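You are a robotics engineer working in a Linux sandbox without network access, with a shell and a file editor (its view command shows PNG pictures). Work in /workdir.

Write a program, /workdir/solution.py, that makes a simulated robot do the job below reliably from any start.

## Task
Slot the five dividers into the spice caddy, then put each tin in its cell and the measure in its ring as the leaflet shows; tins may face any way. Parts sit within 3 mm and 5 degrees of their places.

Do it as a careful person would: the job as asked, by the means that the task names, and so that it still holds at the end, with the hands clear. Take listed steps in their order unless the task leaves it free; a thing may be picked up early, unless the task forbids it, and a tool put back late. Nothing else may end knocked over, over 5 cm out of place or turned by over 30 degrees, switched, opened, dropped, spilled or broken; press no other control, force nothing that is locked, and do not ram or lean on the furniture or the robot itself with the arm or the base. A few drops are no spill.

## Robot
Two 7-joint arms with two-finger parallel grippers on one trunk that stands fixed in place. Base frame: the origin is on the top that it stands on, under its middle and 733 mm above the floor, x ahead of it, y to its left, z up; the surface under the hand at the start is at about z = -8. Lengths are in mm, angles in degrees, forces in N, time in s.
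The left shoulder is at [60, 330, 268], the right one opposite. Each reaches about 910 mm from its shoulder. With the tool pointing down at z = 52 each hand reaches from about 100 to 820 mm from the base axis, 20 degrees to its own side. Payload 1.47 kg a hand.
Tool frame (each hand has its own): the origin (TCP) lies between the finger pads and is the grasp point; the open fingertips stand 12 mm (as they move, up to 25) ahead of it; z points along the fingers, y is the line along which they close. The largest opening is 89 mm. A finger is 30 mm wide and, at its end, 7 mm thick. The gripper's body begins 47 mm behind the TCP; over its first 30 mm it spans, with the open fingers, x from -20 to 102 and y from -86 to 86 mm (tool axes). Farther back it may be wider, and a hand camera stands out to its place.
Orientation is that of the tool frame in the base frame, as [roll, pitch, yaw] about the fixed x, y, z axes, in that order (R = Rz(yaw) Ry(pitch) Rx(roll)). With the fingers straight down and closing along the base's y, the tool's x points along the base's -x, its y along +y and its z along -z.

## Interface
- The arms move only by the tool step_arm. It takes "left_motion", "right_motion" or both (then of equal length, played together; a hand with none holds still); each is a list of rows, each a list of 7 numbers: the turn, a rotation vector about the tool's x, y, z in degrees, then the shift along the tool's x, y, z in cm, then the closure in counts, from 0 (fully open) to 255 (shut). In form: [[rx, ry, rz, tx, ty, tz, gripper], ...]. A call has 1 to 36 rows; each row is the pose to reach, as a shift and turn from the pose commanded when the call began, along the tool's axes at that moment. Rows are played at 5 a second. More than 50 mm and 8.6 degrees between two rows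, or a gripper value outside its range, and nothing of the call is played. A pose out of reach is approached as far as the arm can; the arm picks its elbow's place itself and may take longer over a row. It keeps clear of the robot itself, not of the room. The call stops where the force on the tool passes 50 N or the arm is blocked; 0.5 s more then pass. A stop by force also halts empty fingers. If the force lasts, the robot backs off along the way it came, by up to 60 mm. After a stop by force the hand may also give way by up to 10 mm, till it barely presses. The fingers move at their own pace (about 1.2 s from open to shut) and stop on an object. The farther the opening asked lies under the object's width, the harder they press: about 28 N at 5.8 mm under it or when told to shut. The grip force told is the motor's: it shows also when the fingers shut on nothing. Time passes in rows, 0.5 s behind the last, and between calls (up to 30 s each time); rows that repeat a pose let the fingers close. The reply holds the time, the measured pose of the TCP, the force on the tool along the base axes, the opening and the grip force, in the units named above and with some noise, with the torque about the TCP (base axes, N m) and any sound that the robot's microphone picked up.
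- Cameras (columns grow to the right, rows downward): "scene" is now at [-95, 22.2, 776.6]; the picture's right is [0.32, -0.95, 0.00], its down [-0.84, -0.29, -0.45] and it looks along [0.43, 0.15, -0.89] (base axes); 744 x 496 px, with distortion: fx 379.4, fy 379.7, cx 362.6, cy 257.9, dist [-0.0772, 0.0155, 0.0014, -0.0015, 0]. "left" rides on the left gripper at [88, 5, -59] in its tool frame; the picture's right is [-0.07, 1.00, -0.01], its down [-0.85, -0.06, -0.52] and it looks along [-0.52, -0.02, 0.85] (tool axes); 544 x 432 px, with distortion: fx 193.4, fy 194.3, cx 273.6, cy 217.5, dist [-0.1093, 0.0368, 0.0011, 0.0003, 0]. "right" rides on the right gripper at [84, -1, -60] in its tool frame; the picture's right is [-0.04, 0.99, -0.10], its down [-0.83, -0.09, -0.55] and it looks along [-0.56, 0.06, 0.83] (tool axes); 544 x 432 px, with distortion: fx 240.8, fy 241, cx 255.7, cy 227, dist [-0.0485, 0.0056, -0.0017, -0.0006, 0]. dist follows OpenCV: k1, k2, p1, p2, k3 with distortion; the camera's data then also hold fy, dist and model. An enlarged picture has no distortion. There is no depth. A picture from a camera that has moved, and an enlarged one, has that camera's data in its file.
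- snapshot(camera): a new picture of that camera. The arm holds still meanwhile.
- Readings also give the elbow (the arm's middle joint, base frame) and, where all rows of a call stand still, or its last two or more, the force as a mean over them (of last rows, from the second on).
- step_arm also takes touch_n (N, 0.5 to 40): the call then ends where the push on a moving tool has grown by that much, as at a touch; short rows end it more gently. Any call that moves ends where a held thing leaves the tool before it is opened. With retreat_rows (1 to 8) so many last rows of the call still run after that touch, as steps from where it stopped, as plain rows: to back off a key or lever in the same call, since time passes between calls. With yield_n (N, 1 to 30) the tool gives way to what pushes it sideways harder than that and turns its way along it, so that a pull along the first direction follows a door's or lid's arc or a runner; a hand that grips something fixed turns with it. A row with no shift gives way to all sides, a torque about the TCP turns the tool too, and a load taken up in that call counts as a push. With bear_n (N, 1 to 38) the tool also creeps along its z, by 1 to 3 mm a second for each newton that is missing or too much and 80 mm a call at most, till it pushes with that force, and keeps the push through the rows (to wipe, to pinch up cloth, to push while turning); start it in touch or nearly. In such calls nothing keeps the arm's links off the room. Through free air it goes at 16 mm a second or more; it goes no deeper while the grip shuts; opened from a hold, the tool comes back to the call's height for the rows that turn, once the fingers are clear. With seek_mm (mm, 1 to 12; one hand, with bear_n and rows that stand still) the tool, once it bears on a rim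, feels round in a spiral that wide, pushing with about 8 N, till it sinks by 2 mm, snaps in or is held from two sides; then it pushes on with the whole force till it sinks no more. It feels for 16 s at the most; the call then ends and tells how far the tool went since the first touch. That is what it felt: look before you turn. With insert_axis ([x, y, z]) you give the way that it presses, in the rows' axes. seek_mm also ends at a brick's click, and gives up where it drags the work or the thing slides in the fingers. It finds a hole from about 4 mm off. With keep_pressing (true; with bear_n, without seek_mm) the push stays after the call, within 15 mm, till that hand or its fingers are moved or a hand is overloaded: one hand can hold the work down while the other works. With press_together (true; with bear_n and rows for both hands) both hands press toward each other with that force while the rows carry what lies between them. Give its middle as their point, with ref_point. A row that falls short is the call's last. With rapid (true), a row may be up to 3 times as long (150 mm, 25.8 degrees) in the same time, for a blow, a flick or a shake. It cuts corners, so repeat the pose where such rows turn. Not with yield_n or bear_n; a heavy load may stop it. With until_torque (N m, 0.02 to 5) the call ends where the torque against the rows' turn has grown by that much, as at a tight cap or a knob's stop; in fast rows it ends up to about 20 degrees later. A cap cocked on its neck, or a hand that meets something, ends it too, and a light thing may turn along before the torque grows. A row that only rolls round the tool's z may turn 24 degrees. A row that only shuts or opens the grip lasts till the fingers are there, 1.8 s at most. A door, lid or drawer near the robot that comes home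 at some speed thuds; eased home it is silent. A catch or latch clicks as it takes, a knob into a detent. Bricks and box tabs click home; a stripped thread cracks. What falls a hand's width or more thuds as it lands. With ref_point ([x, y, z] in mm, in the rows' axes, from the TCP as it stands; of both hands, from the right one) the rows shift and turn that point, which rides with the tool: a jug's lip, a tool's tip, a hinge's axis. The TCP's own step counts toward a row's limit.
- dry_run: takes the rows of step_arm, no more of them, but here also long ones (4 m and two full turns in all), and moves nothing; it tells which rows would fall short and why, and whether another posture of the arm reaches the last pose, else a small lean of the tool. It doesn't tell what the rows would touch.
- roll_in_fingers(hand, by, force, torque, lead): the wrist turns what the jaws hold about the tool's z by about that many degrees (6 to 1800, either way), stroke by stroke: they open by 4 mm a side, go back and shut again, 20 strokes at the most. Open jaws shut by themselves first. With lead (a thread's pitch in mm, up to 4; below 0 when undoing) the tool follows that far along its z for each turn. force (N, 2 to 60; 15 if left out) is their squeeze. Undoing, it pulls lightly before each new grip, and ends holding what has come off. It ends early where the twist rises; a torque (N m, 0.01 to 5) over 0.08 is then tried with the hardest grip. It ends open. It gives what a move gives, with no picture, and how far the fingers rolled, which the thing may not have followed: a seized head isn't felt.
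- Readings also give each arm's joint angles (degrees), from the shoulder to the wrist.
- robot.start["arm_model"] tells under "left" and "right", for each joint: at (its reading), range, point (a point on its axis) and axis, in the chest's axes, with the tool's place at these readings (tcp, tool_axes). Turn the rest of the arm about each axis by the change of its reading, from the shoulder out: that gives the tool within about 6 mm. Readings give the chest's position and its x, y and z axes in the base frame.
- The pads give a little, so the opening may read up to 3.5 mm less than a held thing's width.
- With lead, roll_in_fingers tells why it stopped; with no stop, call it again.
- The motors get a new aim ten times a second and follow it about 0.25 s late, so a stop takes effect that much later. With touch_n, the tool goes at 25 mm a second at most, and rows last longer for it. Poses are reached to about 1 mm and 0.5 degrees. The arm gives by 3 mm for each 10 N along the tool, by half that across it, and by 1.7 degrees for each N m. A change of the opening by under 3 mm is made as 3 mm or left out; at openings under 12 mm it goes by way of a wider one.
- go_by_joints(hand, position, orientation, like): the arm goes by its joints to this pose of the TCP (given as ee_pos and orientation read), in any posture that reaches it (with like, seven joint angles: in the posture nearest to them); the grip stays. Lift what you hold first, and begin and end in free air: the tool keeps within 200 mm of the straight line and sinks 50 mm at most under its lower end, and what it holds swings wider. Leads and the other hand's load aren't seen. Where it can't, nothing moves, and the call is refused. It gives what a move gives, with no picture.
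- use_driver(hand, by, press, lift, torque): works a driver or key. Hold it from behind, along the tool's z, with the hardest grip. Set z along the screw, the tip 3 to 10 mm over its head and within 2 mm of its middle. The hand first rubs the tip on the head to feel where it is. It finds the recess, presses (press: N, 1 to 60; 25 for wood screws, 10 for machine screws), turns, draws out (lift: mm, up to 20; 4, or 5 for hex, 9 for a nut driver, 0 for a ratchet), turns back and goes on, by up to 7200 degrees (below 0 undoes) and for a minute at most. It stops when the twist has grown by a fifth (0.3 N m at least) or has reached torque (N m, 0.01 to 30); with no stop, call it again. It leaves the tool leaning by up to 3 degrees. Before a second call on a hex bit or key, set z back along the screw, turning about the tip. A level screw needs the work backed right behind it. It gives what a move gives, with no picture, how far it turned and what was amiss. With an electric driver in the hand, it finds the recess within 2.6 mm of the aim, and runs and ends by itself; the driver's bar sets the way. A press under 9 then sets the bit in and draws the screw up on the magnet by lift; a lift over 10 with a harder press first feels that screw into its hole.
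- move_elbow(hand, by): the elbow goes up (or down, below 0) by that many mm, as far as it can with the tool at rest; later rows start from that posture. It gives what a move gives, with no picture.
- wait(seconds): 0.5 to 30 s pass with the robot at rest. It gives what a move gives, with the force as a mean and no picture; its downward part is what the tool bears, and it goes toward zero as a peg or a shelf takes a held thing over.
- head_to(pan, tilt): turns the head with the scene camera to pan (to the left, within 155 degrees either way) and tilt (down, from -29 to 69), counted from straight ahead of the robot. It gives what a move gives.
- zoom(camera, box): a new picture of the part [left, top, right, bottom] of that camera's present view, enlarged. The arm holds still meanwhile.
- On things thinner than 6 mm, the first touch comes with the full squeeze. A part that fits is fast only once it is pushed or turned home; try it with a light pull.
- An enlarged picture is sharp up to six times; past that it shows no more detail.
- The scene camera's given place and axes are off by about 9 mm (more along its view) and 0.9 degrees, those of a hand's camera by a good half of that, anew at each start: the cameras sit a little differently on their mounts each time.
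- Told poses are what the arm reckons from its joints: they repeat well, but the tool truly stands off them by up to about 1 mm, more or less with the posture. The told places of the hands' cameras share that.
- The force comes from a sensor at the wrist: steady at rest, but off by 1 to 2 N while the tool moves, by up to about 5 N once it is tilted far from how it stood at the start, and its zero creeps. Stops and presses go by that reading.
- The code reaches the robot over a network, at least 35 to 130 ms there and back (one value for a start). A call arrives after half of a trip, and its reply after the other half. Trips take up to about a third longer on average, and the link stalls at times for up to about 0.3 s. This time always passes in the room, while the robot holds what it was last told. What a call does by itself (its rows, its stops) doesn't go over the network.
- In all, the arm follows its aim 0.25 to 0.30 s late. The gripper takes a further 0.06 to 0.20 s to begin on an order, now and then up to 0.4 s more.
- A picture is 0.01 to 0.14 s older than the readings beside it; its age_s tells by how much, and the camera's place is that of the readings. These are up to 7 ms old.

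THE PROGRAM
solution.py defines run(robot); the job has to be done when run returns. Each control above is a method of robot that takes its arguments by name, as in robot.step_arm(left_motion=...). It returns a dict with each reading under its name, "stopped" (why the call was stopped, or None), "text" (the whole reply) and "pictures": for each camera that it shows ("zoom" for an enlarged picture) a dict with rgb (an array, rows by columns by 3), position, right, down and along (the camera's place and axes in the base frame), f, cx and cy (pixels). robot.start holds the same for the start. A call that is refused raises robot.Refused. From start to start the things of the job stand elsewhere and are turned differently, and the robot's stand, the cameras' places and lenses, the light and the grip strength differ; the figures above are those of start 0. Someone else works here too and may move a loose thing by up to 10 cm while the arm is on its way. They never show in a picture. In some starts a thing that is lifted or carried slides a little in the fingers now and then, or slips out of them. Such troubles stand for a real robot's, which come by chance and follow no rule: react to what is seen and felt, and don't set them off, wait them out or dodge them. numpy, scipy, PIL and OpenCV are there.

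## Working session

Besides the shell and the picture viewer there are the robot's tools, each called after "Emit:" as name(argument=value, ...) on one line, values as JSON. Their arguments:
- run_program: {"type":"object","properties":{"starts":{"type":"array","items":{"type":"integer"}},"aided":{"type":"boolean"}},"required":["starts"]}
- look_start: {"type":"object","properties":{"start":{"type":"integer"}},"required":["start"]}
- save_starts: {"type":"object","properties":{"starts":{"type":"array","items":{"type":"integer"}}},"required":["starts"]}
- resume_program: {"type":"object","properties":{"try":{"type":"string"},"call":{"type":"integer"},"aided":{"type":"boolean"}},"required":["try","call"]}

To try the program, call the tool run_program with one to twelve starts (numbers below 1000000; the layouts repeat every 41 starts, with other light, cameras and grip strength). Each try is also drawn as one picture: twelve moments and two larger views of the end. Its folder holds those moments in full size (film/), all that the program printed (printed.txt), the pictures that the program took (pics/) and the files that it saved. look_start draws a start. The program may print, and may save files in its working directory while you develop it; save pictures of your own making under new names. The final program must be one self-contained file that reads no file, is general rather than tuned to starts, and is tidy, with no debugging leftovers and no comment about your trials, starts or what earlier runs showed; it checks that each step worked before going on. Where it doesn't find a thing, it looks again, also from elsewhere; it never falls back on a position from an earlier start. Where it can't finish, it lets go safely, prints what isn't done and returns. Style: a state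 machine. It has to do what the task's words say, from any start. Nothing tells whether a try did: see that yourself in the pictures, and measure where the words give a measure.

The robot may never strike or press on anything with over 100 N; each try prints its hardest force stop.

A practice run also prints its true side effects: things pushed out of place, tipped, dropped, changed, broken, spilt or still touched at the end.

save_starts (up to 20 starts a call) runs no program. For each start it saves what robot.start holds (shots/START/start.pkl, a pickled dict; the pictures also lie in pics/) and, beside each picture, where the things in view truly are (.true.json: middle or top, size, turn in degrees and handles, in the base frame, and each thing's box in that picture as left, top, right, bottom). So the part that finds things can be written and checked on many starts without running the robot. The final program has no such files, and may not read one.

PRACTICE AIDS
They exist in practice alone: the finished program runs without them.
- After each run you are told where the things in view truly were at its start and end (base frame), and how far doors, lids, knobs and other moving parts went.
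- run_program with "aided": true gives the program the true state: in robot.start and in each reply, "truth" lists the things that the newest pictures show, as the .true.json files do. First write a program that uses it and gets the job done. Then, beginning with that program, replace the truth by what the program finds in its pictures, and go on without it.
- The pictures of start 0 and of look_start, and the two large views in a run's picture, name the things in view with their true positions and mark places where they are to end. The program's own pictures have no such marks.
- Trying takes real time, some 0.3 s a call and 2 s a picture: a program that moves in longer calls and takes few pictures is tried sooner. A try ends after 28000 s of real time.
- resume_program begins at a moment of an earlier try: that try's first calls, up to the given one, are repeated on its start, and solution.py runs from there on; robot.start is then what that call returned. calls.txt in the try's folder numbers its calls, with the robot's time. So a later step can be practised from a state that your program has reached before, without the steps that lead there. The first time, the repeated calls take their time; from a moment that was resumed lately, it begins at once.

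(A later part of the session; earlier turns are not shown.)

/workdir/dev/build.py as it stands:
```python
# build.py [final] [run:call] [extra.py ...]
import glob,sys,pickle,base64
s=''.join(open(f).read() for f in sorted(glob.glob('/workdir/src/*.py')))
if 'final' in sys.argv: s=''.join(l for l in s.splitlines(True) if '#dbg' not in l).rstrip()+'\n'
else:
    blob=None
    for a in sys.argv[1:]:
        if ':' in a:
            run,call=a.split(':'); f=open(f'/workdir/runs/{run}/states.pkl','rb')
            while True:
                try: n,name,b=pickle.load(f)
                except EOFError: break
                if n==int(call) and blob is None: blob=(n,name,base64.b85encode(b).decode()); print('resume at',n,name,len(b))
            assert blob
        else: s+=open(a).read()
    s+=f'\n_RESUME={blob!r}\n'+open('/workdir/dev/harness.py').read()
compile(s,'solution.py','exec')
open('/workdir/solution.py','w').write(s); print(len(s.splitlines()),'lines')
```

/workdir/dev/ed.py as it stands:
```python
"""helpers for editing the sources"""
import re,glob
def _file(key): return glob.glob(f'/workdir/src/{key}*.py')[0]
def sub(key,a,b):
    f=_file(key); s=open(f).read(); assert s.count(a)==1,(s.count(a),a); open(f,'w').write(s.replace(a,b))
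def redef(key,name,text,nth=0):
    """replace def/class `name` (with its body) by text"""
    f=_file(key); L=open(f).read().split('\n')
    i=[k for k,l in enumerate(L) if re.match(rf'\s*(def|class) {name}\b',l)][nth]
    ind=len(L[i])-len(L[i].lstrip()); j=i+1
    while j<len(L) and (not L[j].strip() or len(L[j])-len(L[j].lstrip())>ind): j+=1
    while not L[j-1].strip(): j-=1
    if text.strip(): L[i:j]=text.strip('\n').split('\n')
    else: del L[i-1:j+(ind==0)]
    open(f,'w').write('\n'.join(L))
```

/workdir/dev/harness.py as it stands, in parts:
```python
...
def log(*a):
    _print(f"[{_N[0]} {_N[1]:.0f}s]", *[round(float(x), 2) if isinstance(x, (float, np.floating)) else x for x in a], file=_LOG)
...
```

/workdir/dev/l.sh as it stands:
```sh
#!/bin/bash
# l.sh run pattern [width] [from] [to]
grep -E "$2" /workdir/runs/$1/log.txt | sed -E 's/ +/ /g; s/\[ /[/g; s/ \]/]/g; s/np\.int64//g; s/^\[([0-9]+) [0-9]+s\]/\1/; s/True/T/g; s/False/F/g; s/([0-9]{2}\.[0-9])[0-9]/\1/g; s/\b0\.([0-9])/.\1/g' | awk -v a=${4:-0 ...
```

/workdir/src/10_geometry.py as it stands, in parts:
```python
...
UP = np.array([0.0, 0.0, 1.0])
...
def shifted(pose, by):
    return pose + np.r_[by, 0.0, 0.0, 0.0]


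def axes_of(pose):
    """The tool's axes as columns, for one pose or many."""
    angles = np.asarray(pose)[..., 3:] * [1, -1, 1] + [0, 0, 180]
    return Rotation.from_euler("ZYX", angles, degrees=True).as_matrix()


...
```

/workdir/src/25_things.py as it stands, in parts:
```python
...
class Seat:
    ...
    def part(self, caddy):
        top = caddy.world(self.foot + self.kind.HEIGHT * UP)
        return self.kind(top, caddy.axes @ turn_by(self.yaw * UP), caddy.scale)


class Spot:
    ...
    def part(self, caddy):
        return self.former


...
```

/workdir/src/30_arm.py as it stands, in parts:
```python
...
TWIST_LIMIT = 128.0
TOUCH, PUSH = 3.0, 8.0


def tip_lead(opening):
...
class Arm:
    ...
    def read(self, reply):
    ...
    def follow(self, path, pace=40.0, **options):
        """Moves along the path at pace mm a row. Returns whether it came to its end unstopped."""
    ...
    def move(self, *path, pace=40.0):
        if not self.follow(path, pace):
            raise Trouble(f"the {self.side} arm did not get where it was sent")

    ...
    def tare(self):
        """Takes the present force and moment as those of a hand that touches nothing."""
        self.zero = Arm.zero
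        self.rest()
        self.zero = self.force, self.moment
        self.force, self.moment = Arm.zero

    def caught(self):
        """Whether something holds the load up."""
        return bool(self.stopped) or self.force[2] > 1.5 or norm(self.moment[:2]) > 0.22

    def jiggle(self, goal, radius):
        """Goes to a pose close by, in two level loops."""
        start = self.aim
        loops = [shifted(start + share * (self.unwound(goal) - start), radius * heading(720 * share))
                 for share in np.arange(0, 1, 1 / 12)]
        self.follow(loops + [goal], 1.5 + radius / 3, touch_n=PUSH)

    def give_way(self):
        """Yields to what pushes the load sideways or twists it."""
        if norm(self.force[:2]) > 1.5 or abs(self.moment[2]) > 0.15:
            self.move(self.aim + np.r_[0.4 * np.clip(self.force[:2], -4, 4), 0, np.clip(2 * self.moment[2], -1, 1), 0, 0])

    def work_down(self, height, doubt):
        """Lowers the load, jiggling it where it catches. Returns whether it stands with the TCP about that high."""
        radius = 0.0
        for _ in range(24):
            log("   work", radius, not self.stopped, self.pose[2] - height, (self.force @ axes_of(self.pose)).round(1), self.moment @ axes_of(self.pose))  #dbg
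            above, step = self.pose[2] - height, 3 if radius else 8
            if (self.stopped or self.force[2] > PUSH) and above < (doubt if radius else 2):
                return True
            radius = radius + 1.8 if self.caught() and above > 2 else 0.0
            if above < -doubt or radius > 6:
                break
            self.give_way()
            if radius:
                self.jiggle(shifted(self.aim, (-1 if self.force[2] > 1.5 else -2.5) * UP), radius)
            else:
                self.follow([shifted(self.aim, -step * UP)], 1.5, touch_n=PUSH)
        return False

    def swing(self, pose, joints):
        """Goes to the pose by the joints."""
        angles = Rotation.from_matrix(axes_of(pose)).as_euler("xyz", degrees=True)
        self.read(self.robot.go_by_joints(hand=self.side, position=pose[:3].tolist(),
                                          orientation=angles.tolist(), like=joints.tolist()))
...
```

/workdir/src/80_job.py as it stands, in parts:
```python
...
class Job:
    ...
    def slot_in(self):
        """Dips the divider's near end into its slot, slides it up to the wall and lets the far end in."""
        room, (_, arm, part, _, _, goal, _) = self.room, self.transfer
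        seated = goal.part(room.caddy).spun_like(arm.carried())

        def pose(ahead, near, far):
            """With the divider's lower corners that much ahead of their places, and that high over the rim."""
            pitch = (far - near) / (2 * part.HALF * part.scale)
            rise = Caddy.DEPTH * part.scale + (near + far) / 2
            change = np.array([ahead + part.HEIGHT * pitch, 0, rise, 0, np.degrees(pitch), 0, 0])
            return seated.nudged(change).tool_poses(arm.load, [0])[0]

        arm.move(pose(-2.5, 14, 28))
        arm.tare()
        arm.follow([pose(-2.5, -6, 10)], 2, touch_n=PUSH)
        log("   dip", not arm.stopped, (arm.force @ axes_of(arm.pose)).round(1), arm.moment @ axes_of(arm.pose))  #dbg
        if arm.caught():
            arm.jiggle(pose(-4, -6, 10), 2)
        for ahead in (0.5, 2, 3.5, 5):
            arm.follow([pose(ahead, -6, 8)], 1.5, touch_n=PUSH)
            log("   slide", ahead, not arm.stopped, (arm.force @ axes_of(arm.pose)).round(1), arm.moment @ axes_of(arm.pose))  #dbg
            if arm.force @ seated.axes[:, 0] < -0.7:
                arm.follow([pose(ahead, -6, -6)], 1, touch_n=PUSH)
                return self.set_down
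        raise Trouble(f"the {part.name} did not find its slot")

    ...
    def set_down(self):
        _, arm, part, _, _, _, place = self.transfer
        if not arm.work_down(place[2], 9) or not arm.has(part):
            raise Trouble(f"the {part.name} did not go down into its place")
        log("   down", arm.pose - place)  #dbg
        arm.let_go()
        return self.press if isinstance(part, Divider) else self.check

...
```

```bash
cd /workdir && dev/l.sh 016_start2 "." 170 238 256;  dev/l.sh 016_start2 "PLAN|close|in hand|work|down|CHECK|TROU|grip" 150 613 660
```

```text
238 press
242 stopped right stopped in row 5 (right hand): the force on the tool changed by as much as was asked; the commanded pose now lies on the row's line, as far along as t [
242 pressed .73 [.4 -.1 .7]
244 choose
244 PLAN short divider 1 right .98 T [507.1 -305.4 -142.0 -12.3 .02 0.] [463.5 -27.8 -138.2 72.9 0. -0.]
244 approach
248 close [3.04 -.14 -2.63] .66 1.0 None 
248 grasp
251 grip 5.5 5.62 [-.18 -.59 -.41 .22 -.16 -.1] [.3 .1 .5]
253 stopped right stopped in row 3 (right hand): the held thing left the tool; the commanded pose is now the measured one [503.9 -305. -58.4 -12.3 .5 -.1] [.3 .2 .5]
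253 TROUBLE the right arm did not get where it was sent
253 recover
613 CHECK [.21 .88 .39] 3.71 .81
613 PLAN tin 2 of row 2 left 4.3 T [754.3 206.8 -120.6 -14.9 12.2 -.26] [488.1 -37.9 -110.2 27.8 12. -0.]
616 close [.5 .94 4.48] 3.6 .98 [111.9 75.6 146.0] [108.3 71.4 142.3]
619 grip 41.2 41.7 [-.58 -.27 .02 -.06 -0. .02] [-.4 -.2 1.1]
624 in hand [3.88 .64 .91] [-0. 5.15 -0.] 1.0 41.2 [0. 0. .2]
630 set_down
630 work .0 T 5.87 [.9 .1 -1.4] [-.01 .05 -0.]
631 work 1.8 T 5.77 [1.2 .7 -2.8] [-.07 -.02 -.01]
633 work 3.6 T 3.77 [.4 1. -3.1] [-.09 -.07 -.04]
634 work 5.4 F 3.57 [1.5 -.2 -.9] [-.02 .04 0.]
634 down [-4.37 -1.35 3.57 .08 .15 .5]
639 CHECK [4.41 2.4 -1.91] 25.7 .57
639 PLAN tin 2 of row 2 left 12.5 T [497.8 -35.3 -110.1 -58.9 -2.65 -14.9] [484.4 -40.8 -110.0 -152.2 -24. -0.]
642 close [-4.37 1. -4.22] 20.0 .58 [111.9 75.6 146.0] [103.7 68.9 134.2]
645 TROUBLE the fingers met something on their way round the tin
```

```bash
cd /workdir && python3 - <<'EOF'
exec(open('/workdir/dev/ed.py').read())
redef('30','work_down','''
    def work_down(self, height, doubt):
        """Lowers the load till it stands firm. Returns whether the TCP is then at about that height.

        Where it catches higher up than the doubt allows, it is jiggled.
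        """
        radius = 0.0
        for _ in range(24):
            log("   work", radius, not self.stopped, self.pose[2] - height, (self.force @ axes_of(self.pose)).round(1), self.moment @ axes_of(self.pose))  #dbg
            above, step = self.pose[2] - height, 3 if radius else 8
            if (self.stopped or self.force[2] > PUSH) and above < (SLIDE if radius else doubt):
                return True
            radius = radius + 1.8 if self.caught() and above > doubt else 0.0
            if above < -SLIDE or radius > 6:
                break
            self.give_way()
            if radius:
                self.jiggle(shifted(self.aim, (-1 if self.force[2] > 1.5 else -2.5) * UP), radius)
            else:
                self.follow([shifted(self.aim, -step * UP)], 1.5, touch_n=PUSH)
        return False
''')
sub('30','TOUCH, PUSH = 3.0, 8.0\n','TOUCH, PUSH = 3.0, 8.0\nSLIDE = 9.0\n')
sub('80','arm.work_down(place[2], 9)','arm.work_down(place[2], SLIDE if isinstance(part, Tin) else 2)')
sub('80','''        arm.move(pose(-2.5, 14, 28))
        arm.tare()
        arm.follow([pose(-2.5, -6, 10)], 2, touch_n=PUSH)''','''        back = 0.5 + part.BEVEL
        arm.move(pose(-back, 14, 28))
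        arm.tare()
        arm.follow([pose(-back, -6, 10)], 2, touch_n=PUSH)''')
sub('80','pose(-4, -6, 10), 2)','pose(-back - 1.5, -6, 10), 2)')
EOF
python3 dev/build.py
```

```text
1912 lines
```

Emit:
run_program(starts=[0,2,7], aided=true)

```text
start 0: the program ran to its end; ended at 715 s after 474 calls; force stops 0; side effects: none; picture: runs/017_start0/film.png
truly, at the start (base frame, mm): bamboo spice caddy middle [326.0, 167.0, 12.0], turned -16.0 degrees; long caddy divider middle [313.0, 608.0, 11.0], turned -177.0 degrees; long caddy divider middle [316.0, 561.0, 11.0], turned -177.0 degrees; short caddy divider middle [333.0, 515.0, 11.0], turned -164.0 degrees; short caddy divider middle [322.0, 467.0, 11.0], turned -177.0 degrees; short caddy divider middle [324.0, 420.0, 11.0], turned -177.0 degrees; caraway tin middle [318.0, -80.0, 26.0], turned 67.0 degrees; cayenne tin middle [306.0, -257.0, 26.0], turned 86.0 degrees; cinnamon tin middle [497.0, -124.0, 26.0], turned 53.0 degrees; fennel tin middle [392.0, -146.0, 26.0], turned 141.0 degrees; garlic tin middle [500.0, -220.0, 26.0], turned 54.0 degrees; juniper tin middle [252.0, -150.0, 26.0], turned -114.0 degrees; nigella tin middle [196.0, -242.0, 22.0], turned 167.0 degrees; oregano tin middle [324.0, -168.0, 26.0], turned -100.0 degrees; paprika tin middle [136.0, -80.0, 22.0], turned 69.0 degrees; poppy tin middle [475.0, -32.0, 26.0], turned -156.0 degrees
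truly, at the end (base frame, mm): bamboo spice caddy middle [326.0, 167.0, 12.0], turned -16.0 degrees; long caddy divider middle [315.0, 202.0, 17.0], turned 164.0 degrees; long caddy divider middle [298.0, 142.0, 17.0], turned 164.0 degrees; short caddy divider middle [307.0, 172.0, 17.0], turned 74.0 degrees; short caddy divider middle [247.0, 189.0, 17.0], turned 74.0 degrees; short caddy divider middle [366.0, 155.0, 17.0], turned 74.0 degrees; caraway tin middle [319.0, -81.0, 26.0], turned 67.0 degrees; cayenne tin middle [296.0, 242.0, 32.0], turned 129.0 degrees; cinnamon tin middle [357.0, 225.0, 32.0], turned 81.0 degrees; fennel tin middle [417.0, 207.0, 32.0], turned 154.0 degrees; garlic tin middle [500.0, -220.0, 26.0], turned 54.0 degrees; juniper tin middle [252.0, -150.0, 26.0], turned -114.0 degrees; nigella tin middle [196.0, -242.0, 22.0], turned 167.0 degrees; oregano tin middle [324.0, -168.0, 26.0], turned -100.0 degrees; paprika tin middle [136.0, -80.0, 22.0], turned 69.0 degrees; poppy tin middle [475.0, -32.0, 26.0], turned -156.0 degrees
Giving up: the right arm has no clear way to where it is needed.
Not done: tin 1 of row 1, tin 1 of row 2, tin 2 of row 2, tin 3 of row 2, tin 4 of row 2, tin 1 of row 3, tin

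start 2: the program ran to its end; ended at 927 s after 629 calls; force stops 0; side effects: none; picture: runs/017_start2/film.png
truly, at the start (base frame, mm): bamboo spice caddy middle [534.0, -50.0, -163.0], turned -17.0 degrees; long caddy divider middle [477.0, -492.0, -164.0], turned -11.0 degrees; long caddy divider middle [480.0, -429.0, -164.0], turned -12.0 degrees; short caddy divider middle [489.0, -388.0, -164.0], turned -12.0 degrees; short caddy divider middle [498.0, -347.0, -164.0], turned -12.0 degrees; short caddy divider middle [507.0, -306.0, -164.0], turned -12.0 degrees; caraway tin middle [401.0, 369.0, -151.0], turned -173.0 degrees; cayenne tin middle [581.0, 363.0, -151.0], turned -11.0 degrees; cinnamon tin middle [396.0, 288.0, -151.0], turned 146.0 degrees; fennel tin middle [481.0, 167.0, -151.0], turned 24.0 degrees; garlic tin middle [449.0, 331.0, -151.0], turned -112.0 degrees; juniper tin middle [755.0, 208.0, -155.0], turned 70.0 degrees; nigella tin middle [482.0, 284.0, -151.0], turned -2.0 degrees; oregano tin middle [625.0, 186.0, -151.0], turned -156.0 degrees; paprika tin middle [777.0, 276.0, -155.0], turned -158.0 degrees; poppy tin middle [579.0, 276.0, -151.0], turned 85.0 degrees
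truly, at the end (base frame, mm): bamboo spice caddy middle [535.0, -50.0, -163.0], turned -17.0 degrees; long caddy divider middle [509.0, -71.0, -159.0], turned -17.0 degrees; long caddy divider middle [526.0, -17.0, -159.0], turned -17.0 degrees; short caddy divider middle [571.0, -60.0, -159.0], turned 73.0 degrees; short caddy divider middle [518.0, -44.0, -159.0], turned 73.0 degrees; short caddy divider middle [463.0, -27.0, -159.0], turned 73.0 degrees; caraway tin middle [454.0, 35.0, -145.0], turned 154.0 degrees; cayenne tin middle [510.0, 18.0, -145.0], turned -43.0 degrees; cinnamon tin middle [562.0, 3.0, -145.0], turned 106.0 degrees; fennel tin middle [618.0, -14.0, -145.0], turned 22.0 degrees; garlic tin middle [437.0, -20.0, -145.0], turned -174.0 degrees; juniper tin middle [492.0, -37.0, -145.0], turned 23.0 degrees; nigella tin middle [546.0, -55.0, -145.0], turned -34.0 degrees; oregano tin middle [600.0, -71.0, -145.0], turned 149.0 degrees; paprika tin middle [420.0, -75.0, -145.0], turned -102.0 degrees; poppy tin middle [474.0, -92.0, -145.0], turned 30.0 degrees
The caddy is complete.

start 7: the program ran to its end; ended at 972 s after 673 calls; force stops 0; side effects: none; picture: runs/017_start7/film.png
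truly, at the start (base frame, mm): bamboo spice caddy middle [525.0, 11.0, -164.0], turned 174.0 degrees; long caddy divider middle [528.0, -417.0, -165.0], turned -3.0 degrees; long caddy divider middle [530.0, -373.0, -165.0], turned -3.0 degrees; short caddy divider middle [533.0, -328.0, -165.0], turned -3.0 degrees; short caddy divider middle [535.0, -283.0, -165.0], turned -3.0 degrees; short caddy divider middle [539.0, -259.0, -165.0], turned -3.0 degrees; caraway tin middle [405.0, 267.0, -151.0], turned -42.0 degrees; cayenne tin middle [769.0, 201.0, -155.0], turned 19.0 degrees; cinnamon tin middle [384.0, 359.0, -151.0], turned -71.0 degrees; fennel tin middle [713.0, 361.0, -155.0], turned 133.0 degrees; garlic tin middle [472.0, 422.0, -151.0], turned 28.0 degrees; juniper tin middle [530.0, 423.0, -151.0], turned -9.0 degrees; nigella tin middle [376.0, 419.0, -151.0], turned -168.0 degrees; oregano tin middle [610.0, 353.0, -151.0], turned -144.0 degrees; paprika tin middle [468.0, 332.0, -151.0], turned -7.0 degrees; poppy tin middle [598.0, 264.0, -151.0], turned 158.0 degrees
truly, at the end (base frame, mm): bamboo spice caddy middle [520.0, 65.0, -164.0], turned 175.0 degrees; long caddy divider middle [537.0, 34.0, -159.0], turned -4.0 degrees; long caddy divider middle [542.0, 94.0, -159.0], turned -5.0 degrees; short caddy divider middle [598.0, 59.0, -159.0], turned 85.0 degrees; short caddy divider middle [481.0, 69.0, -159.0], turned 85.0 degrees; short caddy divider middle [539.0, 64.0, -159.0], turned 86.0 degrees; caraway tin middle [625.0, -4.0, -145.0], turned -66.0 degrees; cayenne tin middle [566.0, 0.0, -145.0], turned -8.0 degrees; cinnamon tin middle [507.0, 6.0, -145.0], turned -53.0 degrees; fennel tin middle [446.0, 9.0, -145.0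], turned 99.0 degrees; garlic tin middle [632.0, 55.0, -145.0], turned -44.0 degrees; juniper tin middle [571.0, 61.0, -145.0], turned -64.0 degrees; nigella tin middle [511.0, 66.0, -145.0], turned 128.0 degrees; oregano tin middle [450.0, 70.0, -145.0], turned 167.0 degrees; paprika tin middle [637.0, 117.0, -145.0], turned -64.0 degrees; poppy tin middle [576.0, 122.0, -145.0], turned 117.0 degrees
The caddy is complete.
```

```bash
cd /workdir && ls && ls src dev runs | head -100 && wc -l src/*.py
```

```text
dev
pics
runs
shots
solution.py
src
start0
dev:
base0.py
build.py
ed.py
harness.py
l.sh
leaf0.pkl
leaf1.pkl
leaf10.pkl
leaf11.pkl
leaf12.pkl
leaf13.pkl
leaf14.pkl
leaf15.pkl
leaf16.pkl
leaf17.pkl
leaf18.pkl
leaf19.pkl
leaf2.pkl
leaf20.pkl
leaf21.pkl
leaf22.pkl
leaf23.pkl
leaf24.pkl
leaf25.pkl
leaf26.pkl
leaf27.pkl
leaf28.pkl
leaf29.pkl
leaf3.pkl
leaf30.pkl
leaf31.pkl
leaf32.pkl
leaf33.pkl
leaf34.pkl
leaf35.pkl
leaf36.pkl
leaf37.pkl
leaf38.pkl
leaf39.pkl
leaf4.pkl
leaf40.pkl
leaf5.pkl
leaf6.pkl
leaf7.pkl
leaf8.pkl
leaf9.pkl
lib.py
m.py
mont.py
simplan.py
v.py
x_slot.py
x_survey.py

runs:
004_start0
005_start0
005_start2
006_start12
006_start2
006_start7
006_start9
007_start1
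007_start10
007_start13
007_start16
007_start22
007_start28
007_start29
007_start3
007_start30
007_start37
007_start4
007_start8
008_start10
008_start13
008_start28
009_start10
009_start13
009_start28
010_start0
010_start2
010_start7
011_start0
011_start2
011_start7
012_start0
012_start2
012_start7
013_start2
014_start2
015_start2
016_start0
016_start2
016_start7
017_start0
017_start2
017_start7

  135 src/10_geometry.py
  118 src/20_view.py
  364 src/25_things.py
  331 src/30_arm.py
  223 src/40_finding.py
  181 src/50_room.py
   74 src/60_planning.py
  105 src/70_looking.py
  322 src/80_job.py
 1853 total
```

```bash
cd /workdir && cat src/10_geometry.py src/20_view.py src/25_things.py
```

```text
"""Assembles the spice caddy: five dividers, then twelve tins, then the measure.

Lengths are in mm and angles in degrees, in the robot's base frame. A tool pose is
[x, y, z, yaw, tilt, roll]: yaw is the bearing of the hand's camera side, tilt swings
the fingers toward that side, and roll swings them along their closing line.
"""
import copy
import itertools
from collections import namedtuple

import cv2
import numpy as np
from scipy import ndimage
from scipy.optimize import least_squares, linear_sum_assignment
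from scipy.spatial import cKDTree
from scipy.spatial.transform import Rotation

UP = np.array([0.0, 0.0, 1.0])


class Trouble(Exception):
    """A step did not work; the state machine decides what to try next."""


# ---------------------------------------------------------------- geometry

def wrap(angle, period=360.0):
    return (angle + period / 2) % period - period / 2


def heading(yaw):
    a = np.radians(yaw)
    return np.stack([np.cos(a), np.sin(a), np.zeros_like(a)], -1)


def bearing(v):
    v = np.asarray(v)
    return np.degrees(np.arctan2(v[..., 1], v[..., 0]))


def norm(v):
    return np.linalg.norm(v, axis=-1)


def unit(v):
    return v / np.maximum(norm(v), 1e-9)[..., None]


def apart(a, b):
    """Distance as seen from above."""
    return norm(np.asarray(a)[..., :2] - np.asarray(b)[..., :2])


def at_height(point, z):
    moved = np.array(point, float)
    moved[..., 2] = z
    return moved


def turn_by(vector):
    """The rotation matrix for a rotation vector."""
    return cv2.Rodrigues(np.radians(np.asarray(vector, float)))[0]


def make_pose(point, yaw, tilt=0.0, roll=0.0):
    return np.array([*point[:3], yaw, tilt, roll], float)


def shifted(pose, by):
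    return pose + np.r_[by, 0.0, 0.0, 0.0]


def axes_of(pose):
    """The tool's axes as columns, for one pose or many."""
    angles = np.asarray(pose)[..., 3:] * [1, -1, 1] + [0, 0, 180]
    return Rotation.from_euler("ZYX", angles, degrees=True).as_matrix()


def pose_from(point, axes):
    """The pose, or the poses, of a tool with these axes."""
    tilt = np.degrees(np.arcsin(np.clip(axes[..., 2, 0], -1, 1)))
    roll = np.degrees(np.arctan2(-axes[..., 2, 1], -axes[..., 2, 2]))
    return np.concatenate([point, np.stack([bearing(axes[..., 0]), tilt, roll], -1)], -1)


def to_segment(points, a, b):
    """Distance of points from the segment a-b."""
    along = b - a
    t = np.clip((points - a) @ along / max(along @ along, 1e-9), 0, 1)
    return norm(points - a - t[..., None] * along)


def across(axis):
    """Two unit vectors square to the axis and to each other."""
    first = unit(np.cross(axis, [1.0, 0, 0] if abs(axis[0]) < 0.7 else [0, 1.0, 0]))
    return first, np.cross(axis, first)


def spokes(count, axis=UP):
    a = np.linspace(0, 2 * np.pi, count, endpoint=False)[:, None]
    first, second = across(axis)
    return np.cos(a) * first + np.sin(a) * second


class Patch:
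    """A rectangular grid of points in a plane, round a middle."""

    def __init__(self, middle, half, step, u=(1.0, 0, 0), v=(0, 1.0, 0)):
        self.middle, self.step = np.array(middle, float), step
        self.u, self.v = np.array(u), np.array(v)
        self.half = np.round(np.broadcast_to(half, 2) / step).astype(int)
        self.points = self.at(*np.meshgrid(*(np.arange(2 * n + 1) for n in self.half)))

    def at(self, column, row):
        a = (np.asarray(column) - self.half[0])[..., None] * self.step
        b = (np.asarray(row) - self.half[1])[..., None] * self.step
        return self.middle + a * self.u + b * self.v


def peaks(score, radius, least):
    """Local maxima as (score, column, row), the best first."""
    rows, columns = np.nonzero((score >= ndimage.maximum_filter(score, int(2 * radius + 1))) & (score > least))
    return sorted(zip(score[rows, columns], columns, rows), reverse=True)


def slide(image, columns, rows):
    """The image as read at an offset from each pixel."""
    matrix = np.float32([[1, 0, -columns], [0, 1, -rows]])
    return cv2.warpAffine(image, matrix, image.shape[1::-1], flags=cv2.INTER_LINEAR)


def blur(image, sigma):
    return cv2.GaussianBlur(image, (0, 0), sigma)


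# ---------------------------------------------------------------- pictures

class View:
    """A picture, with the camera that took it and the part of it that the hand leaves free."""

    def __init__(self, picture, mount=None, tint=1.0):
        self.rgb, self.tint = np.asarray(picture["rgb"], np.float32), tint
        self.told_place = np.array(picture["position"], float)
        told = np.array([picture["right"], picture["down"], picture["along"]], float).T
        self.told_axes = Rotation.from_matrix(told).as_matrix()
        self.focal = np.array([picture["f"], picture.get("fy", picture["f"])], float)
        self.centre = np.array([picture["cx"], picture["cy"]], float)
        self.distortion = np.array(picture.get("dist", np.zeros(5)), float)
        self.free = np.zeros(self.rgb.shape[:2], np.uint8)
        self.free[4:-4, 4:-4] = 1
        self.remount(np.zeros(6) if mount is None else mount)

    def remount(self, mount):
        """Corrects the told camera by a shift and a turn in its own axes."""
        self.mount = mount
        self.place = self.told_place + self.told_axes @ mount[:3]
        self.axes = self.told_axes @ turn_by(mount[3:])

    def project(self, points):
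        local = (np.asarray(points) - self.place) @ self.axes
        depth = np.maximum(local[..., 2], 1e-3)
        x, y = local[..., 0] / depth, local[..., 1] / depth
        shrink = np.minimum(1.0, 3.0 / np.maximum(np.hypot(x, y), 1e-9))
        x, y = x * shrink, y * shrink
        k1, k2, p1, p2, k3 = self.distortion
        r = x * x + y * y
        radial = 1 + r * (k1 + r * (k2 + r * k3))
        bent = [x * radial + 2 * p1 * x * y + p2 * (r + 2 * x * x),
                y * radial + 2 * p2 * x * y + p1 * (r + 2 * y * y)]
        return np.stack(bent, -1) * self.focal + self.centre

    def hide(self, corners):
        hull = cv2.convexHull(np.round(self.project(corners)).astype(np.int32))
        cv2.fillConvexPoly(self.free, hull, 0)

    def without(self, things):
        """A copy in which whatever these things cover is masked."""
        other = copy.copy(self)
        other.free = self.free.copy()
        for thing in things:
            other.hide((thing.surface()[:, None] + 2 * spokes(4)).reshape(-1, 3))
        return other

    def sample(self, points):
        """The colours at points in space, and which of them are in plain sight."""
        pixels = self.project(points).astype(np.float32)
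        shape = pixels.shape[:-1]
        pixels = pixels.reshape(shape[0], -1, 2)
        colours = cv2.remap(self.rgb, pixels, None, cv2.INTER_LINEAR, borderMode=cv2.BORDER_REPLICATE)
        seen = cv2.remap(self.free, pixels, None, cv2.INTER_NEAREST)
        return colours.reshape(*shape, 3), seen.reshape(shape) > 0

    def grain(self, point):
        """What a pixel spans at that point."""
        return max((point - self.place) @ self.axes[:, 2], 1.0) / self.focal[0]


def lightness(rgb):
    return np.log(rgb.mean(-1) + 12)


def warm_lightness(rgb):
    """Lightness that favours wood over grey."""
    return np.log(np.maximum(rgb @ np.float32([0.7, 0.6, -0.3]), 0) + 20)


def log_colour(rgb):
    return np.log(rgb + 25)


class Edges:
    """The steps that a picture shows next to the points of an outline.

    With a tone function, a step is a fall of that tone along the outward normal;
    without, it is any change of colour.
    """

    def __init__(self, view, points, normals, tangents, shown, reach, tone=None, least=0.08):
        self.view = view
        pixels = view.project(points)
        run = unit(view.project(points + 0.5 * tangents) - pixels)
        outward = (view.project(points + 0.5 * normals) - pixels) * 2
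        side = np.stack([-run[:, 1], run[:, 0]], -1)
        stretch = np.sum(side * outward, -1)
        self.side = side * np.where(stretch < 0, -1, 1)[:, None]
        self.grain = np.maximum((points - view.place) @ view.axes[:, 2], 1.0) / view.focal[0]
        window = np.clip(reach * np.maximum(np.abs(stretch), 0.5 / self.grain), 2.0, 60.0)
        offsets = np.arange(-np.ceil(window.max()) - 3, np.ceil(window.max()) + 3.1, 0.5)
        grid = (pixels[:, None, None] + offsets[:, None, None] * self.side[:, None, None]
                + np.arange(-2, 3)[:, None] * run[:, None, None]).astype(np.float32)
        grid = grid.reshape(len(points), -1, 2)
        colours = cv2.remap(view.rgb, grid, None, cv2.INTER_LINEAR).reshape(len(points), -1, 5, 3).mean(2)
        free = cv2.remap(view.free, grid, None, cv2.INTER_NEAREST).reshape(len(points), -1, 5).min(2)
        if tone:
            step = -ndimage.gaussian_filter1d(tone(colours), 1.6, axis=1, order=1) * 6
        else:
            step = norm(ndimage.gaussian_filter1d(log_colour(colours), 1.6, axis=1, order=1)) * 4
        step *= ndimage.minimum_filter1d(free, 9, axis=1)
        weight = np.clip(1 - 0.5 * (offsets / window[:, None]) ** 2, 0, 1) * (np.abs(offsets) <= window[:, None])
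        rows = np.arange(len(points))[:, None]
        merit = step * weight * (step > least) * (step >= ndimage.maximum_filter1d(step, 3, axis=1))
        best = np.clip(np.argmax(merit, 1), 4, len(offsets) - 5)[:, None]
        near = best + np.arange(-4, 5)
        mass = norm(ndimage.gaussian_filter1d(colours, 1.0, axis=1, order=1))[rows, near] ** 2 + 1e-9
        self.pixels = pixels + (np.sum(mass * offsets[near], 1) / mass.sum(1))[:, None] * self.side
        self.in_sight = shown & (free[:, len(offsets) // 2 - 4:len(offsets) // 2 + 5].min(1) > 0)
        self.found = self.in_sight & (merit.max(1) > 0)

    def misses(self, points):
        """How far the outline's points lie from their steps, in mm."""
        return (np.sum((self.view.project(points) - self.pixels) * self.side, -1) * self.grain)[self.found]


# ---------------------------------------------------------------- things

def box_surface(low, high, step):
    ticks = [np.linspace(a, b, int(np.ceil((b - a) / step)) + 1) for a, b in zip(low, high)]
    grid = np.stack(np.meshgrid(*ticks), -1).reshape(-1, 3)
    return grid[np.any((grid == low) | (grid == high), 1)]


def straight_edge(a, b, normal, shown, count):
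    a, b = np.array(a, float), np.array(b, float)
    return (np.linspace(a, b, count), np.tile(normal, (count, 1)), np.tile(unit(b - a), (count, 1)),
            np.full(count, shown))


class Thing:
    """A rigid thing. Its shape is given in its own axes at nominal size."""
    tone = None

    def __init__(self, place, axes, scale):
        self.place, self.axes, self.scale = np.array(place, float), axes, scale

    @property
    def yaw(self):
        return bearing(self.axes[:, 0])

    def world(self, points):
        return self.place + np.asarray(points) @ self.axes.T * self.scale

    def local(self, points):
        return (np.asarray(points) - self.place) @ self.axes / self.scale

    def put(self, place, axes):
        other = copy.copy(self)
        other.place, other.axes = place, axes
        return other

    def nudged(self, change):
        """A copy that is shifted along, and turned about, its own axes, and grown by a percentage."""
        other = self.put(self.place + self.axes @ change[:3], self.axes @ turn_by(change[3:6]))
        other.scale = self.scale * (1 + change[6] / 100)
        return other

    def edges_in(self, view, reach):
        points, normals, tangents, shown = map(np.concatenate, zip(*self.outline(self.local(view.place))))
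        return points, Edges(view, self.world(points), normals @ self.axes.T, tangents @ self.axes.T,
                             shown, reach, type(self).tone)

    def fitted(self, views, spread, reaches):
        """The thing moved so that its outline fits the pictures, and the share of it that does.

        spread tells how far each figure of nudged() may stray. Six more entries let the
        camera's mount vary too; the views then keep the corrected mount.
        """
        spread = np.r_[spread, np.zeros(13 - len(spread))]
        free, mounts = spread > 0, [view.mount for view in views]

        def varied(values):
            change = np.zeros(13)
            change[free] = values
            if free[7:].any():
                for view, mount in zip(views, mounts):
                    view.remount(mount + change[7:])
            return self.nudged(change)

        def misses(values):
            thing = varied(values)
            return np.concatenate([edges.misses(thing.world(points)) for points, edges in matches])

        def cost(values):
            miss = misses(values) / max(0.25, reach / 6)
            return np.r_[np.sign(miss) * np.sqrt(np.log1p(miss * miss)), values / spread[free]]

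        best = np.zeros(free.sum())
        for reach in reaches:
            matches = [varied(best).edges_in(view, reach) for view in views]
            if sum(edges.found.sum() for _, edges in matches) < 8:
                return self, 0.0
            best = least_squares(cost, best, max_nfev=15).x
        grain = np.concatenate([edges.grain[edges.found] for _, edges in matches])
        good = np.sum(np.abs(misses(best)) < np.maximum(reaches[-1] / 2, 0.9 * grain))
        return varied(best), good / max(sum(edges.in_sight.sum() for _, edges in matches), 20)


class Caddy(Thing):
    """Its origin is the middle of its rim; the ring is at the +x end, on the -y side."""
    tone = warm_lightness
    HALF_X, HALF_Y, HEIGHT, DEPTH = 130.0, 100.0, 38.0, 28.0
    RING, RING_RADIUS = np.array([149.0, -60.0, -15.5]), 20.0
    CELLS = np.array([(x, y, 0.0) for y in (61.3, 0, -61.3) for x in (-91.3, -30, 30, 91.3)])

    def outline(self, eye):
        x, y = self.HALF_X, self.HALF_Y
        for s in (1, -1):
            yield straight_edge((s * x, 6 - y, 0), (s * x, y - 6, 0), (s, 0, 0), s * eye[0] < x, 32)
            yield straight_edge((6 - x, s * y, 0), (x - 6, s * y, 0), (0, s, 0), s * eye[1] < y, 40)

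    def sides_borne_out(self, view):
        """How many points of its ends, and how many of its long sides, the picture shows in their places."""
        points, edges = self.edges_in(view, 1.5)
        good = points[edges.found][np.abs(edges.misses(self.world(points))) < 1]
        ends = np.sum(np.abs(good[:, 0]) == self.HALF_X)
        return ends, len(good) - ends

    def corners(self, margin=0.0):
        return self.world(box_corners(np.array([(-130, -100, -self.HEIGHT), (130, 100, 0)]), margin))

    def covers(self, point, margin=0.0):
        return bool(np.all(np.abs(self.local(point)[:2]) < np.array([self.HALF_X, self.HALF_Y]) + margin))

    def surface(self):
        x, y = self.HALF_X, self.HALF_Y
        rims = [box_surface((k - x, k - y, -20), (x - k, y - k, 20), 5) for k in (0, 10)]
        return self.world(np.concatenate([rim[rim[:, 2] == 0] for rim in rims]
                                         + [self.RING + self.RING_RADIUS * spokes(24)]))


class Leaflet(Thing):
    """A sheet that leans back on a stand. The origin is the middle of its foot; x is its right."""
    tone = lightness
    HALF, LENGTH = 210.0, 297.0
    SLOPE, FACING = np.array([0, 0.5, 0.866]), np.array([0, -0.866, 0.5])

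    def sheet(self, middle, half, step):
        """A patch on the sheet, upright as it is read."""
        return Patch(self.world([middle[0], 0, 0] + middle[1] * self.SLOPE), half, step,
                     self.axes[:, 0] * self.scale, -self.axes @ self.SLOPE * self.scale)

    def faces(self, view):
        return unit(self.local(view.place) - 100 * self.SLOPE) @ self.FACING > 0.25

    def outline(self, eye):
        shown = eye @ self.FACING > 0
        yield straight_edge((5 - self.HALF, 0, 0), (self.HALF - 5, 0, 0), -self.SLOPE, shown, 30)
        for s in (1, -1):
            foot = np.array([s * self.HALF, 0, 0])
            yield straight_edge(foot + 5 * self.SLOPE, foot + 290 * self.SLOPE, (s, 0, 0), shown, 30)

    def surface(self):
        return self.sheet((0, self.LENGTH / 2), (self.HALF, self.LENGTH / 2), 10).points.reshape(-1, 3)


class Part(Thing):
    """A thing that goes into the caddy. Its origin is the middle of its top.

    SPINS are the turns about its z that leave it as it was. To come and go, the fingers
    open by SLACK on each side of it.
    """
    name, HEIGHT, WIDTH, SPINS, SLACK = "", 0.0, 0.0, (), 4.0
    colour = None

    @property
    def middle(self):
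        return self.world(-UP * self.HEIGHT / 2)

    @property
    def lean(self):
        return np.degrees(np.arccos(np.clip(self.axes[2, 2], -1, 1)))

    @property
    def opening(self):
        return self.WIDTH * self.scale + 2 * self.SLACK

    def overlaps(self, other):
        return np.min(norm(self.core()[:, None] - other.core())) < 0.4 * (self.WIDTH + other.WIDTH)

    def held(self, tilt, depth, offset=0.0):
        """The part in the frame of a tool that grips it at that tilt, so deep and so far along its x."""
        axes = axes_of(make_pose(np.zeros(3), 0, tilt)).T
        pads = (tip_lead(self.WIDTH * self.scale) - 6) * UP
        return self.put(pads - axes @ [offset, 0, 6 - depth + min(abs(tilt), 30) / 10], axes)

    def tool_poses(self, hold, spins):
        """Where a tool stands that has this hold on the part, for each of the spins."""
        axes = self.axes @ Rotation.from_rotvec(np.outer(spins, UP), degrees=True).as_matrix() @ hold.axes.T
        return pose_from(self.place - axes @ hold.place, axes)

    def spun_like(self, other):
        """The part with the spin that brings its x nearest to the other's."""
        turns = [self.axes @ turn_by(spin * UP) for spin in self.SPINS]
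        return self.put(self.place, max(turns, key=lambda axes: axes[:, 0] @ other.axes[:, 0]))


class Divider(Part):
    """Its length lies along x."""
    tone = warm_lightness
    HEIGHT, WIDTH, SPINS, SLACK = 28.0, 6.0, (0, 180), 3.2
    HALF, BEVEL, GRIP_OFFSETS = 0.0, 0.0, ()

    def core(self):
        return self.world(np.linspace(-self.HALF, self.HALF, 50)[:, None] * [1, 0, 0] - UP * self.HEIGHT / 2)

    def holds(self, arm):
        """The ways to hold it, with their costs. Each leaves one end in sight of the hand's camera."""
        for tilt, depth, offset in itertools.product((0, 12, -12, 24, -24, 36), (17, 10), self.GRIP_OFFSETS):
            hold = self.held(tilt, depth, offset * self.scale)
            if arm.would_see(hold.world([self.HALF + 4, 0, 0])):
                yield abs(tilt) / 8 + (17 - depth) / 3 + offset / 20, hold

    def located(self, views):
        return self.fitted(views, [8, 4, 2, 0, 0.7, 3], (6, 4, 3))

    def located_in_hand(self, view):
        """Fits it as it hangs under the camera, by the colour steps that the edges of its near end make."""
        xs, eye = np.arange(self.HALF - 30, self.HALF + 20, 0.25), self.local(view.place)
        colours, seen = view.sample(self.world(np.stack(np.meshgrid(xs, np.linspace(-1, 1, 9), 0), -1)[:, :, 0]))
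        steps = 10 * norm(ndimage.gaussian_filter1d(log_colour(colours.mean(0)), 3, axis=0, order=1))
        steps = np.sqrt(np.minimum(steps, 1.5)) * seen.all(0)
        score = -3 * np.interp(xs - self.BEVEL - 2.5, xs, np.maximum.accumulate(steps))
        spots = xs - self.BEVEL
        for back, depth, weight in ((self.BEVEL, 0, 0.3), (0, self.BEVEL, 1), (0, self.HEIGHT - 1, 1)):
            spots = np.maximum(spots, eye[0] + (xs - back - eye[0]) * eye[2] / (eye[2] + depth))
            score += weight * np.interp(spots, xs, steps)
        return self.put(self.world([xs[np.argmax(score)] - self.HALF, 0, 0]), self.axes), score.max()

    def outline(self, eye):
        x, y, z = self.HALF, self.WIDTH / 2, self.HEIGHT
        for s, t in itertools.product((1, -1), repeat=2):
            level = z * (t - 1) / 2
            top, face, end = t * (eye[2] - level) > 0, s * eye[1] > y, t * eye[0] > x
            yield straight_edge((5 - x, s * y, level), (x - 5, s * y, level), (0, s, t), top != face, 30)
            yield straight_edge((t * x, s * y, -6), (t * x, s * y, 6 - z), (t, s, 0),
                                face != end and abs(eye[1]) > 0.3 * abs(eye[2]), 4)
            yield straight_edge((s * x, -0.5, level), (s * x, 0.5, level), (s, 0, t), top != (s * eye[0] > x), 4)

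    def surface(self):
        corner = np.array([self.HALF, self.WIDTH / 2, 0])
        return self.world(box_surface(-corner - self.HEIGHT * UP, corner, 6))


class LongDivider(Divider):
    name, HALF, BEVEL, GRIP_OFFSETS = "long divider", 124.5, 2.0, (30, 40, 50, 80)


class ShortDivider(Divider):
    name, HALF, GRIP_OFFSETS = "short divider", 94.5, (0, 8, 54, 62)


class Cylinder(Part):
    SPINS, GRIP_DEPTH = np.arange(0, 360, 7.5), 17.0

    def core(self):
        return self.middle[None]

    def holds(self, arm):
        """The ways to hold it, with their costs."""
        for tilt in (0, 12, -12, 24, -24, 36, -36, 46, -46, 56, 66):
            yield abs(tilt) / 8, self.held(tilt, self.GRIP_DEPTH)

    def located(self, views):
        """Fits it where it is thought to be. It stands upright unless it clearly leans, as on the rim of a tray."""
        spread, reaches = [5, 5, 2, 8, 8], (6, 3, 1.6)
        fits = [self.fitted(views, spread, reaches)]
        if self.lean < 45:
            upright, share = self.put(self.place, np.eye(3)).fitted(views, spread[:3], reaches)
            if 0.25 < share < 0.8:
                fits += [upright.nudged(np.r_[0, 0, 0, tip, 0]).fitted(views, spread, reaches) for tip in 13 * spokes(6)]
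            fits = [(upright, share)] + [fit for fit in fits if fit[0].lean > 4 and fit[1] > share + 0.06]
        return max(fits, key=lambda fit: fit[1])

    def located_in_hand(self, view):
        """Fits it as it hangs under the camera; if it has slid in the fingers, from several guesses."""
        spread, reaches = [1.5, 1, 2, 0, 0.7], (3, 1.6)
        fits = [self.fitted([view], spread, reaches)]
        if fits[0][1] < 0.8:
            for x, z, pitch in itertools.product((0, 5, -5), (0, -5, -10), (0, 8, -8)):
                part, share = self.nudged(np.array([x, 0, z, 0, pitch, 0, 0])).fitted([view], [3, 1, 3, 0, 4], reaches)
                fits.append((part, share - 0.1))
        return max(fits, key=lambda fit: fit[1])

    @staticmethod
    def circle(eye, radius, z, shown, sense=1):
        """shown(facing) picks the points by how squarely the wall below them faces the eye."""
        normals = spokes(36)
        points = radius * normals + z * UP
        facing = np.sum(unit(eye - points) * normals, 1)
        return points, sense * normals, np.cross(UP, normals), shown(facing)

    @staticmethod
    def flanks(eye, radius, top, bottom):
        off = norm(eye[:2])
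        for s in (1, -1):
            normal = heading(bearing(eye) + s * np.degrees(np.arccos(min(radius / off, 1))))
            yield straight_edge(radius * normal + top * UP, radius * normal + bottom * UP, normal,
                                off > radius + 0.2 * abs(eye[2]), 6)

    def surface(self):
        rings = [self.WIDTH / 2 * spokes(32) - depth * UP for depth in np.linspace(0, self.HEIGHT, 9)]
        return self.world(np.concatenate(rings + [self.WIDTH / 4 * spokes(8)]))


class Tin(Cylinder):
    name, HEIGHT, WIDTH, WALL_DEPTH, LABEL = "tin", 56.0, 44.5, 35.0, (24.3, 47.3)

    @staticmethod
    def wall_tone(colours):
        return colours.min(-1) / 200

    def outline(self, eye):
        yield self.circle(eye, self.WIDTH / 2, -1, lambda facing: facing * np.sign(eye[2]) < 0.02)
        yield self.circle(eye, self.WIDTH / 2, -13.6, lambda facing: facing > norm(eye) / 800)
        for depth in self.LABEL:
            yield self.circle(eye, self.WIDTH / 2 - 0.45, -depth, lambda facing: facing > 0.12)
        yield from self.flanks(eye, self.WIDTH / 2 - 0.45, -27, -44)

    def lid_colour(self, view):
        """The lid's colour in a picture, or None if it isn't in sight."""
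        eye = self.local(view.place)
        points = np.r_[12 * spokes(24), 17 * spokes(24)]
        if unit(eye)[2] < 0.5:
            points, _, _, shown = self.circle(eye, self.WIDTH / 2, -7, lambda facing: facing > 0.4)
            points = points[shown]
        if len(points):
            colours, seen = view.sample(self.world(points))
            if seen.mean() > 0.7:
                return np.median(colours[seen], 0) / view.tint
        return None


class Measure(Cylinder):
    name, HEIGHT, WIDTH, WALL_DEPTH, BORE = "measure", 40.0, 28.0, 20.0, 22.0
    GRIP_DEPTH = 14.0

    @staticmethod
    def wall_tone(colours):
        return 1.5 * (colours[..., 1] - colours[..., 2]) / (colours[..., 1] + 10)

    def outline(self, eye):
        yield self.circle(eye, self.WIDTH / 2, 0, lambda facing: (facing > 0) | (eye[2] > 0))
        yield self.circle(eye, self.BORE / 2, 0, lambda facing: np.full(36, unit(eye)[2] > 0.4), -1)
        yield self.circle(eye, self.WIDTH / 2, -self.HEIGHT, lambda facing: facing > 0.3)
        yield from self.flanks(eye, self.WIDTH / 2, -8, 5 - self.HEIGHT)


class Seat:
    """A place in the caddy that a step of the leaflet fills. foot is the spot on which the part stands."""

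    def __init__(self, step, name, kind, foot, yaw=0.0, colour=None):
        self.step, self.name, self.kind, self.colour = step, name, kind, colour
        self.foot, self.yaw = at_height([*foot[:2], 0], -Caddy.DEPTH), yaw
        self.filled = False

    def part(self, caddy):
        top = caddy.world(self.foot + self.kind.HEIGHT * UP)
        return self.kind(top, caddy.axes @ turn_by(self.yaw * UP), caddy.scale)


class Spot:
    """A place outside the caddy where a part has stood, so that another can stand there for a while."""

    def __init__(self, part):
        self.kind, self.former = type(part), part.put(part.place, np.eye(3))

    def part(self, caddy):
        return self.former


def list_seats(colours):
    return ([Seat(1, f"long divider {i + 1}", LongDivider, (0, y)) for i, y in enumerate((30, -30))]
            + [Seat(2, f"short divider {i + 1}", ShortDivider, (x, 0), 90) for i, x in enumerate((-60, 0, 60))]
            + [Seat(3 + i // 4, f"tin {i % 4 + 1} of row {i // 4 + 1}", Tin, cell, colour=colour)
               for i, (cell, colour) in enumerate(zip(Caddy.CELLS, colours))]
            + [Seat(6, "measure", Measure, Caddy.RING)])
```

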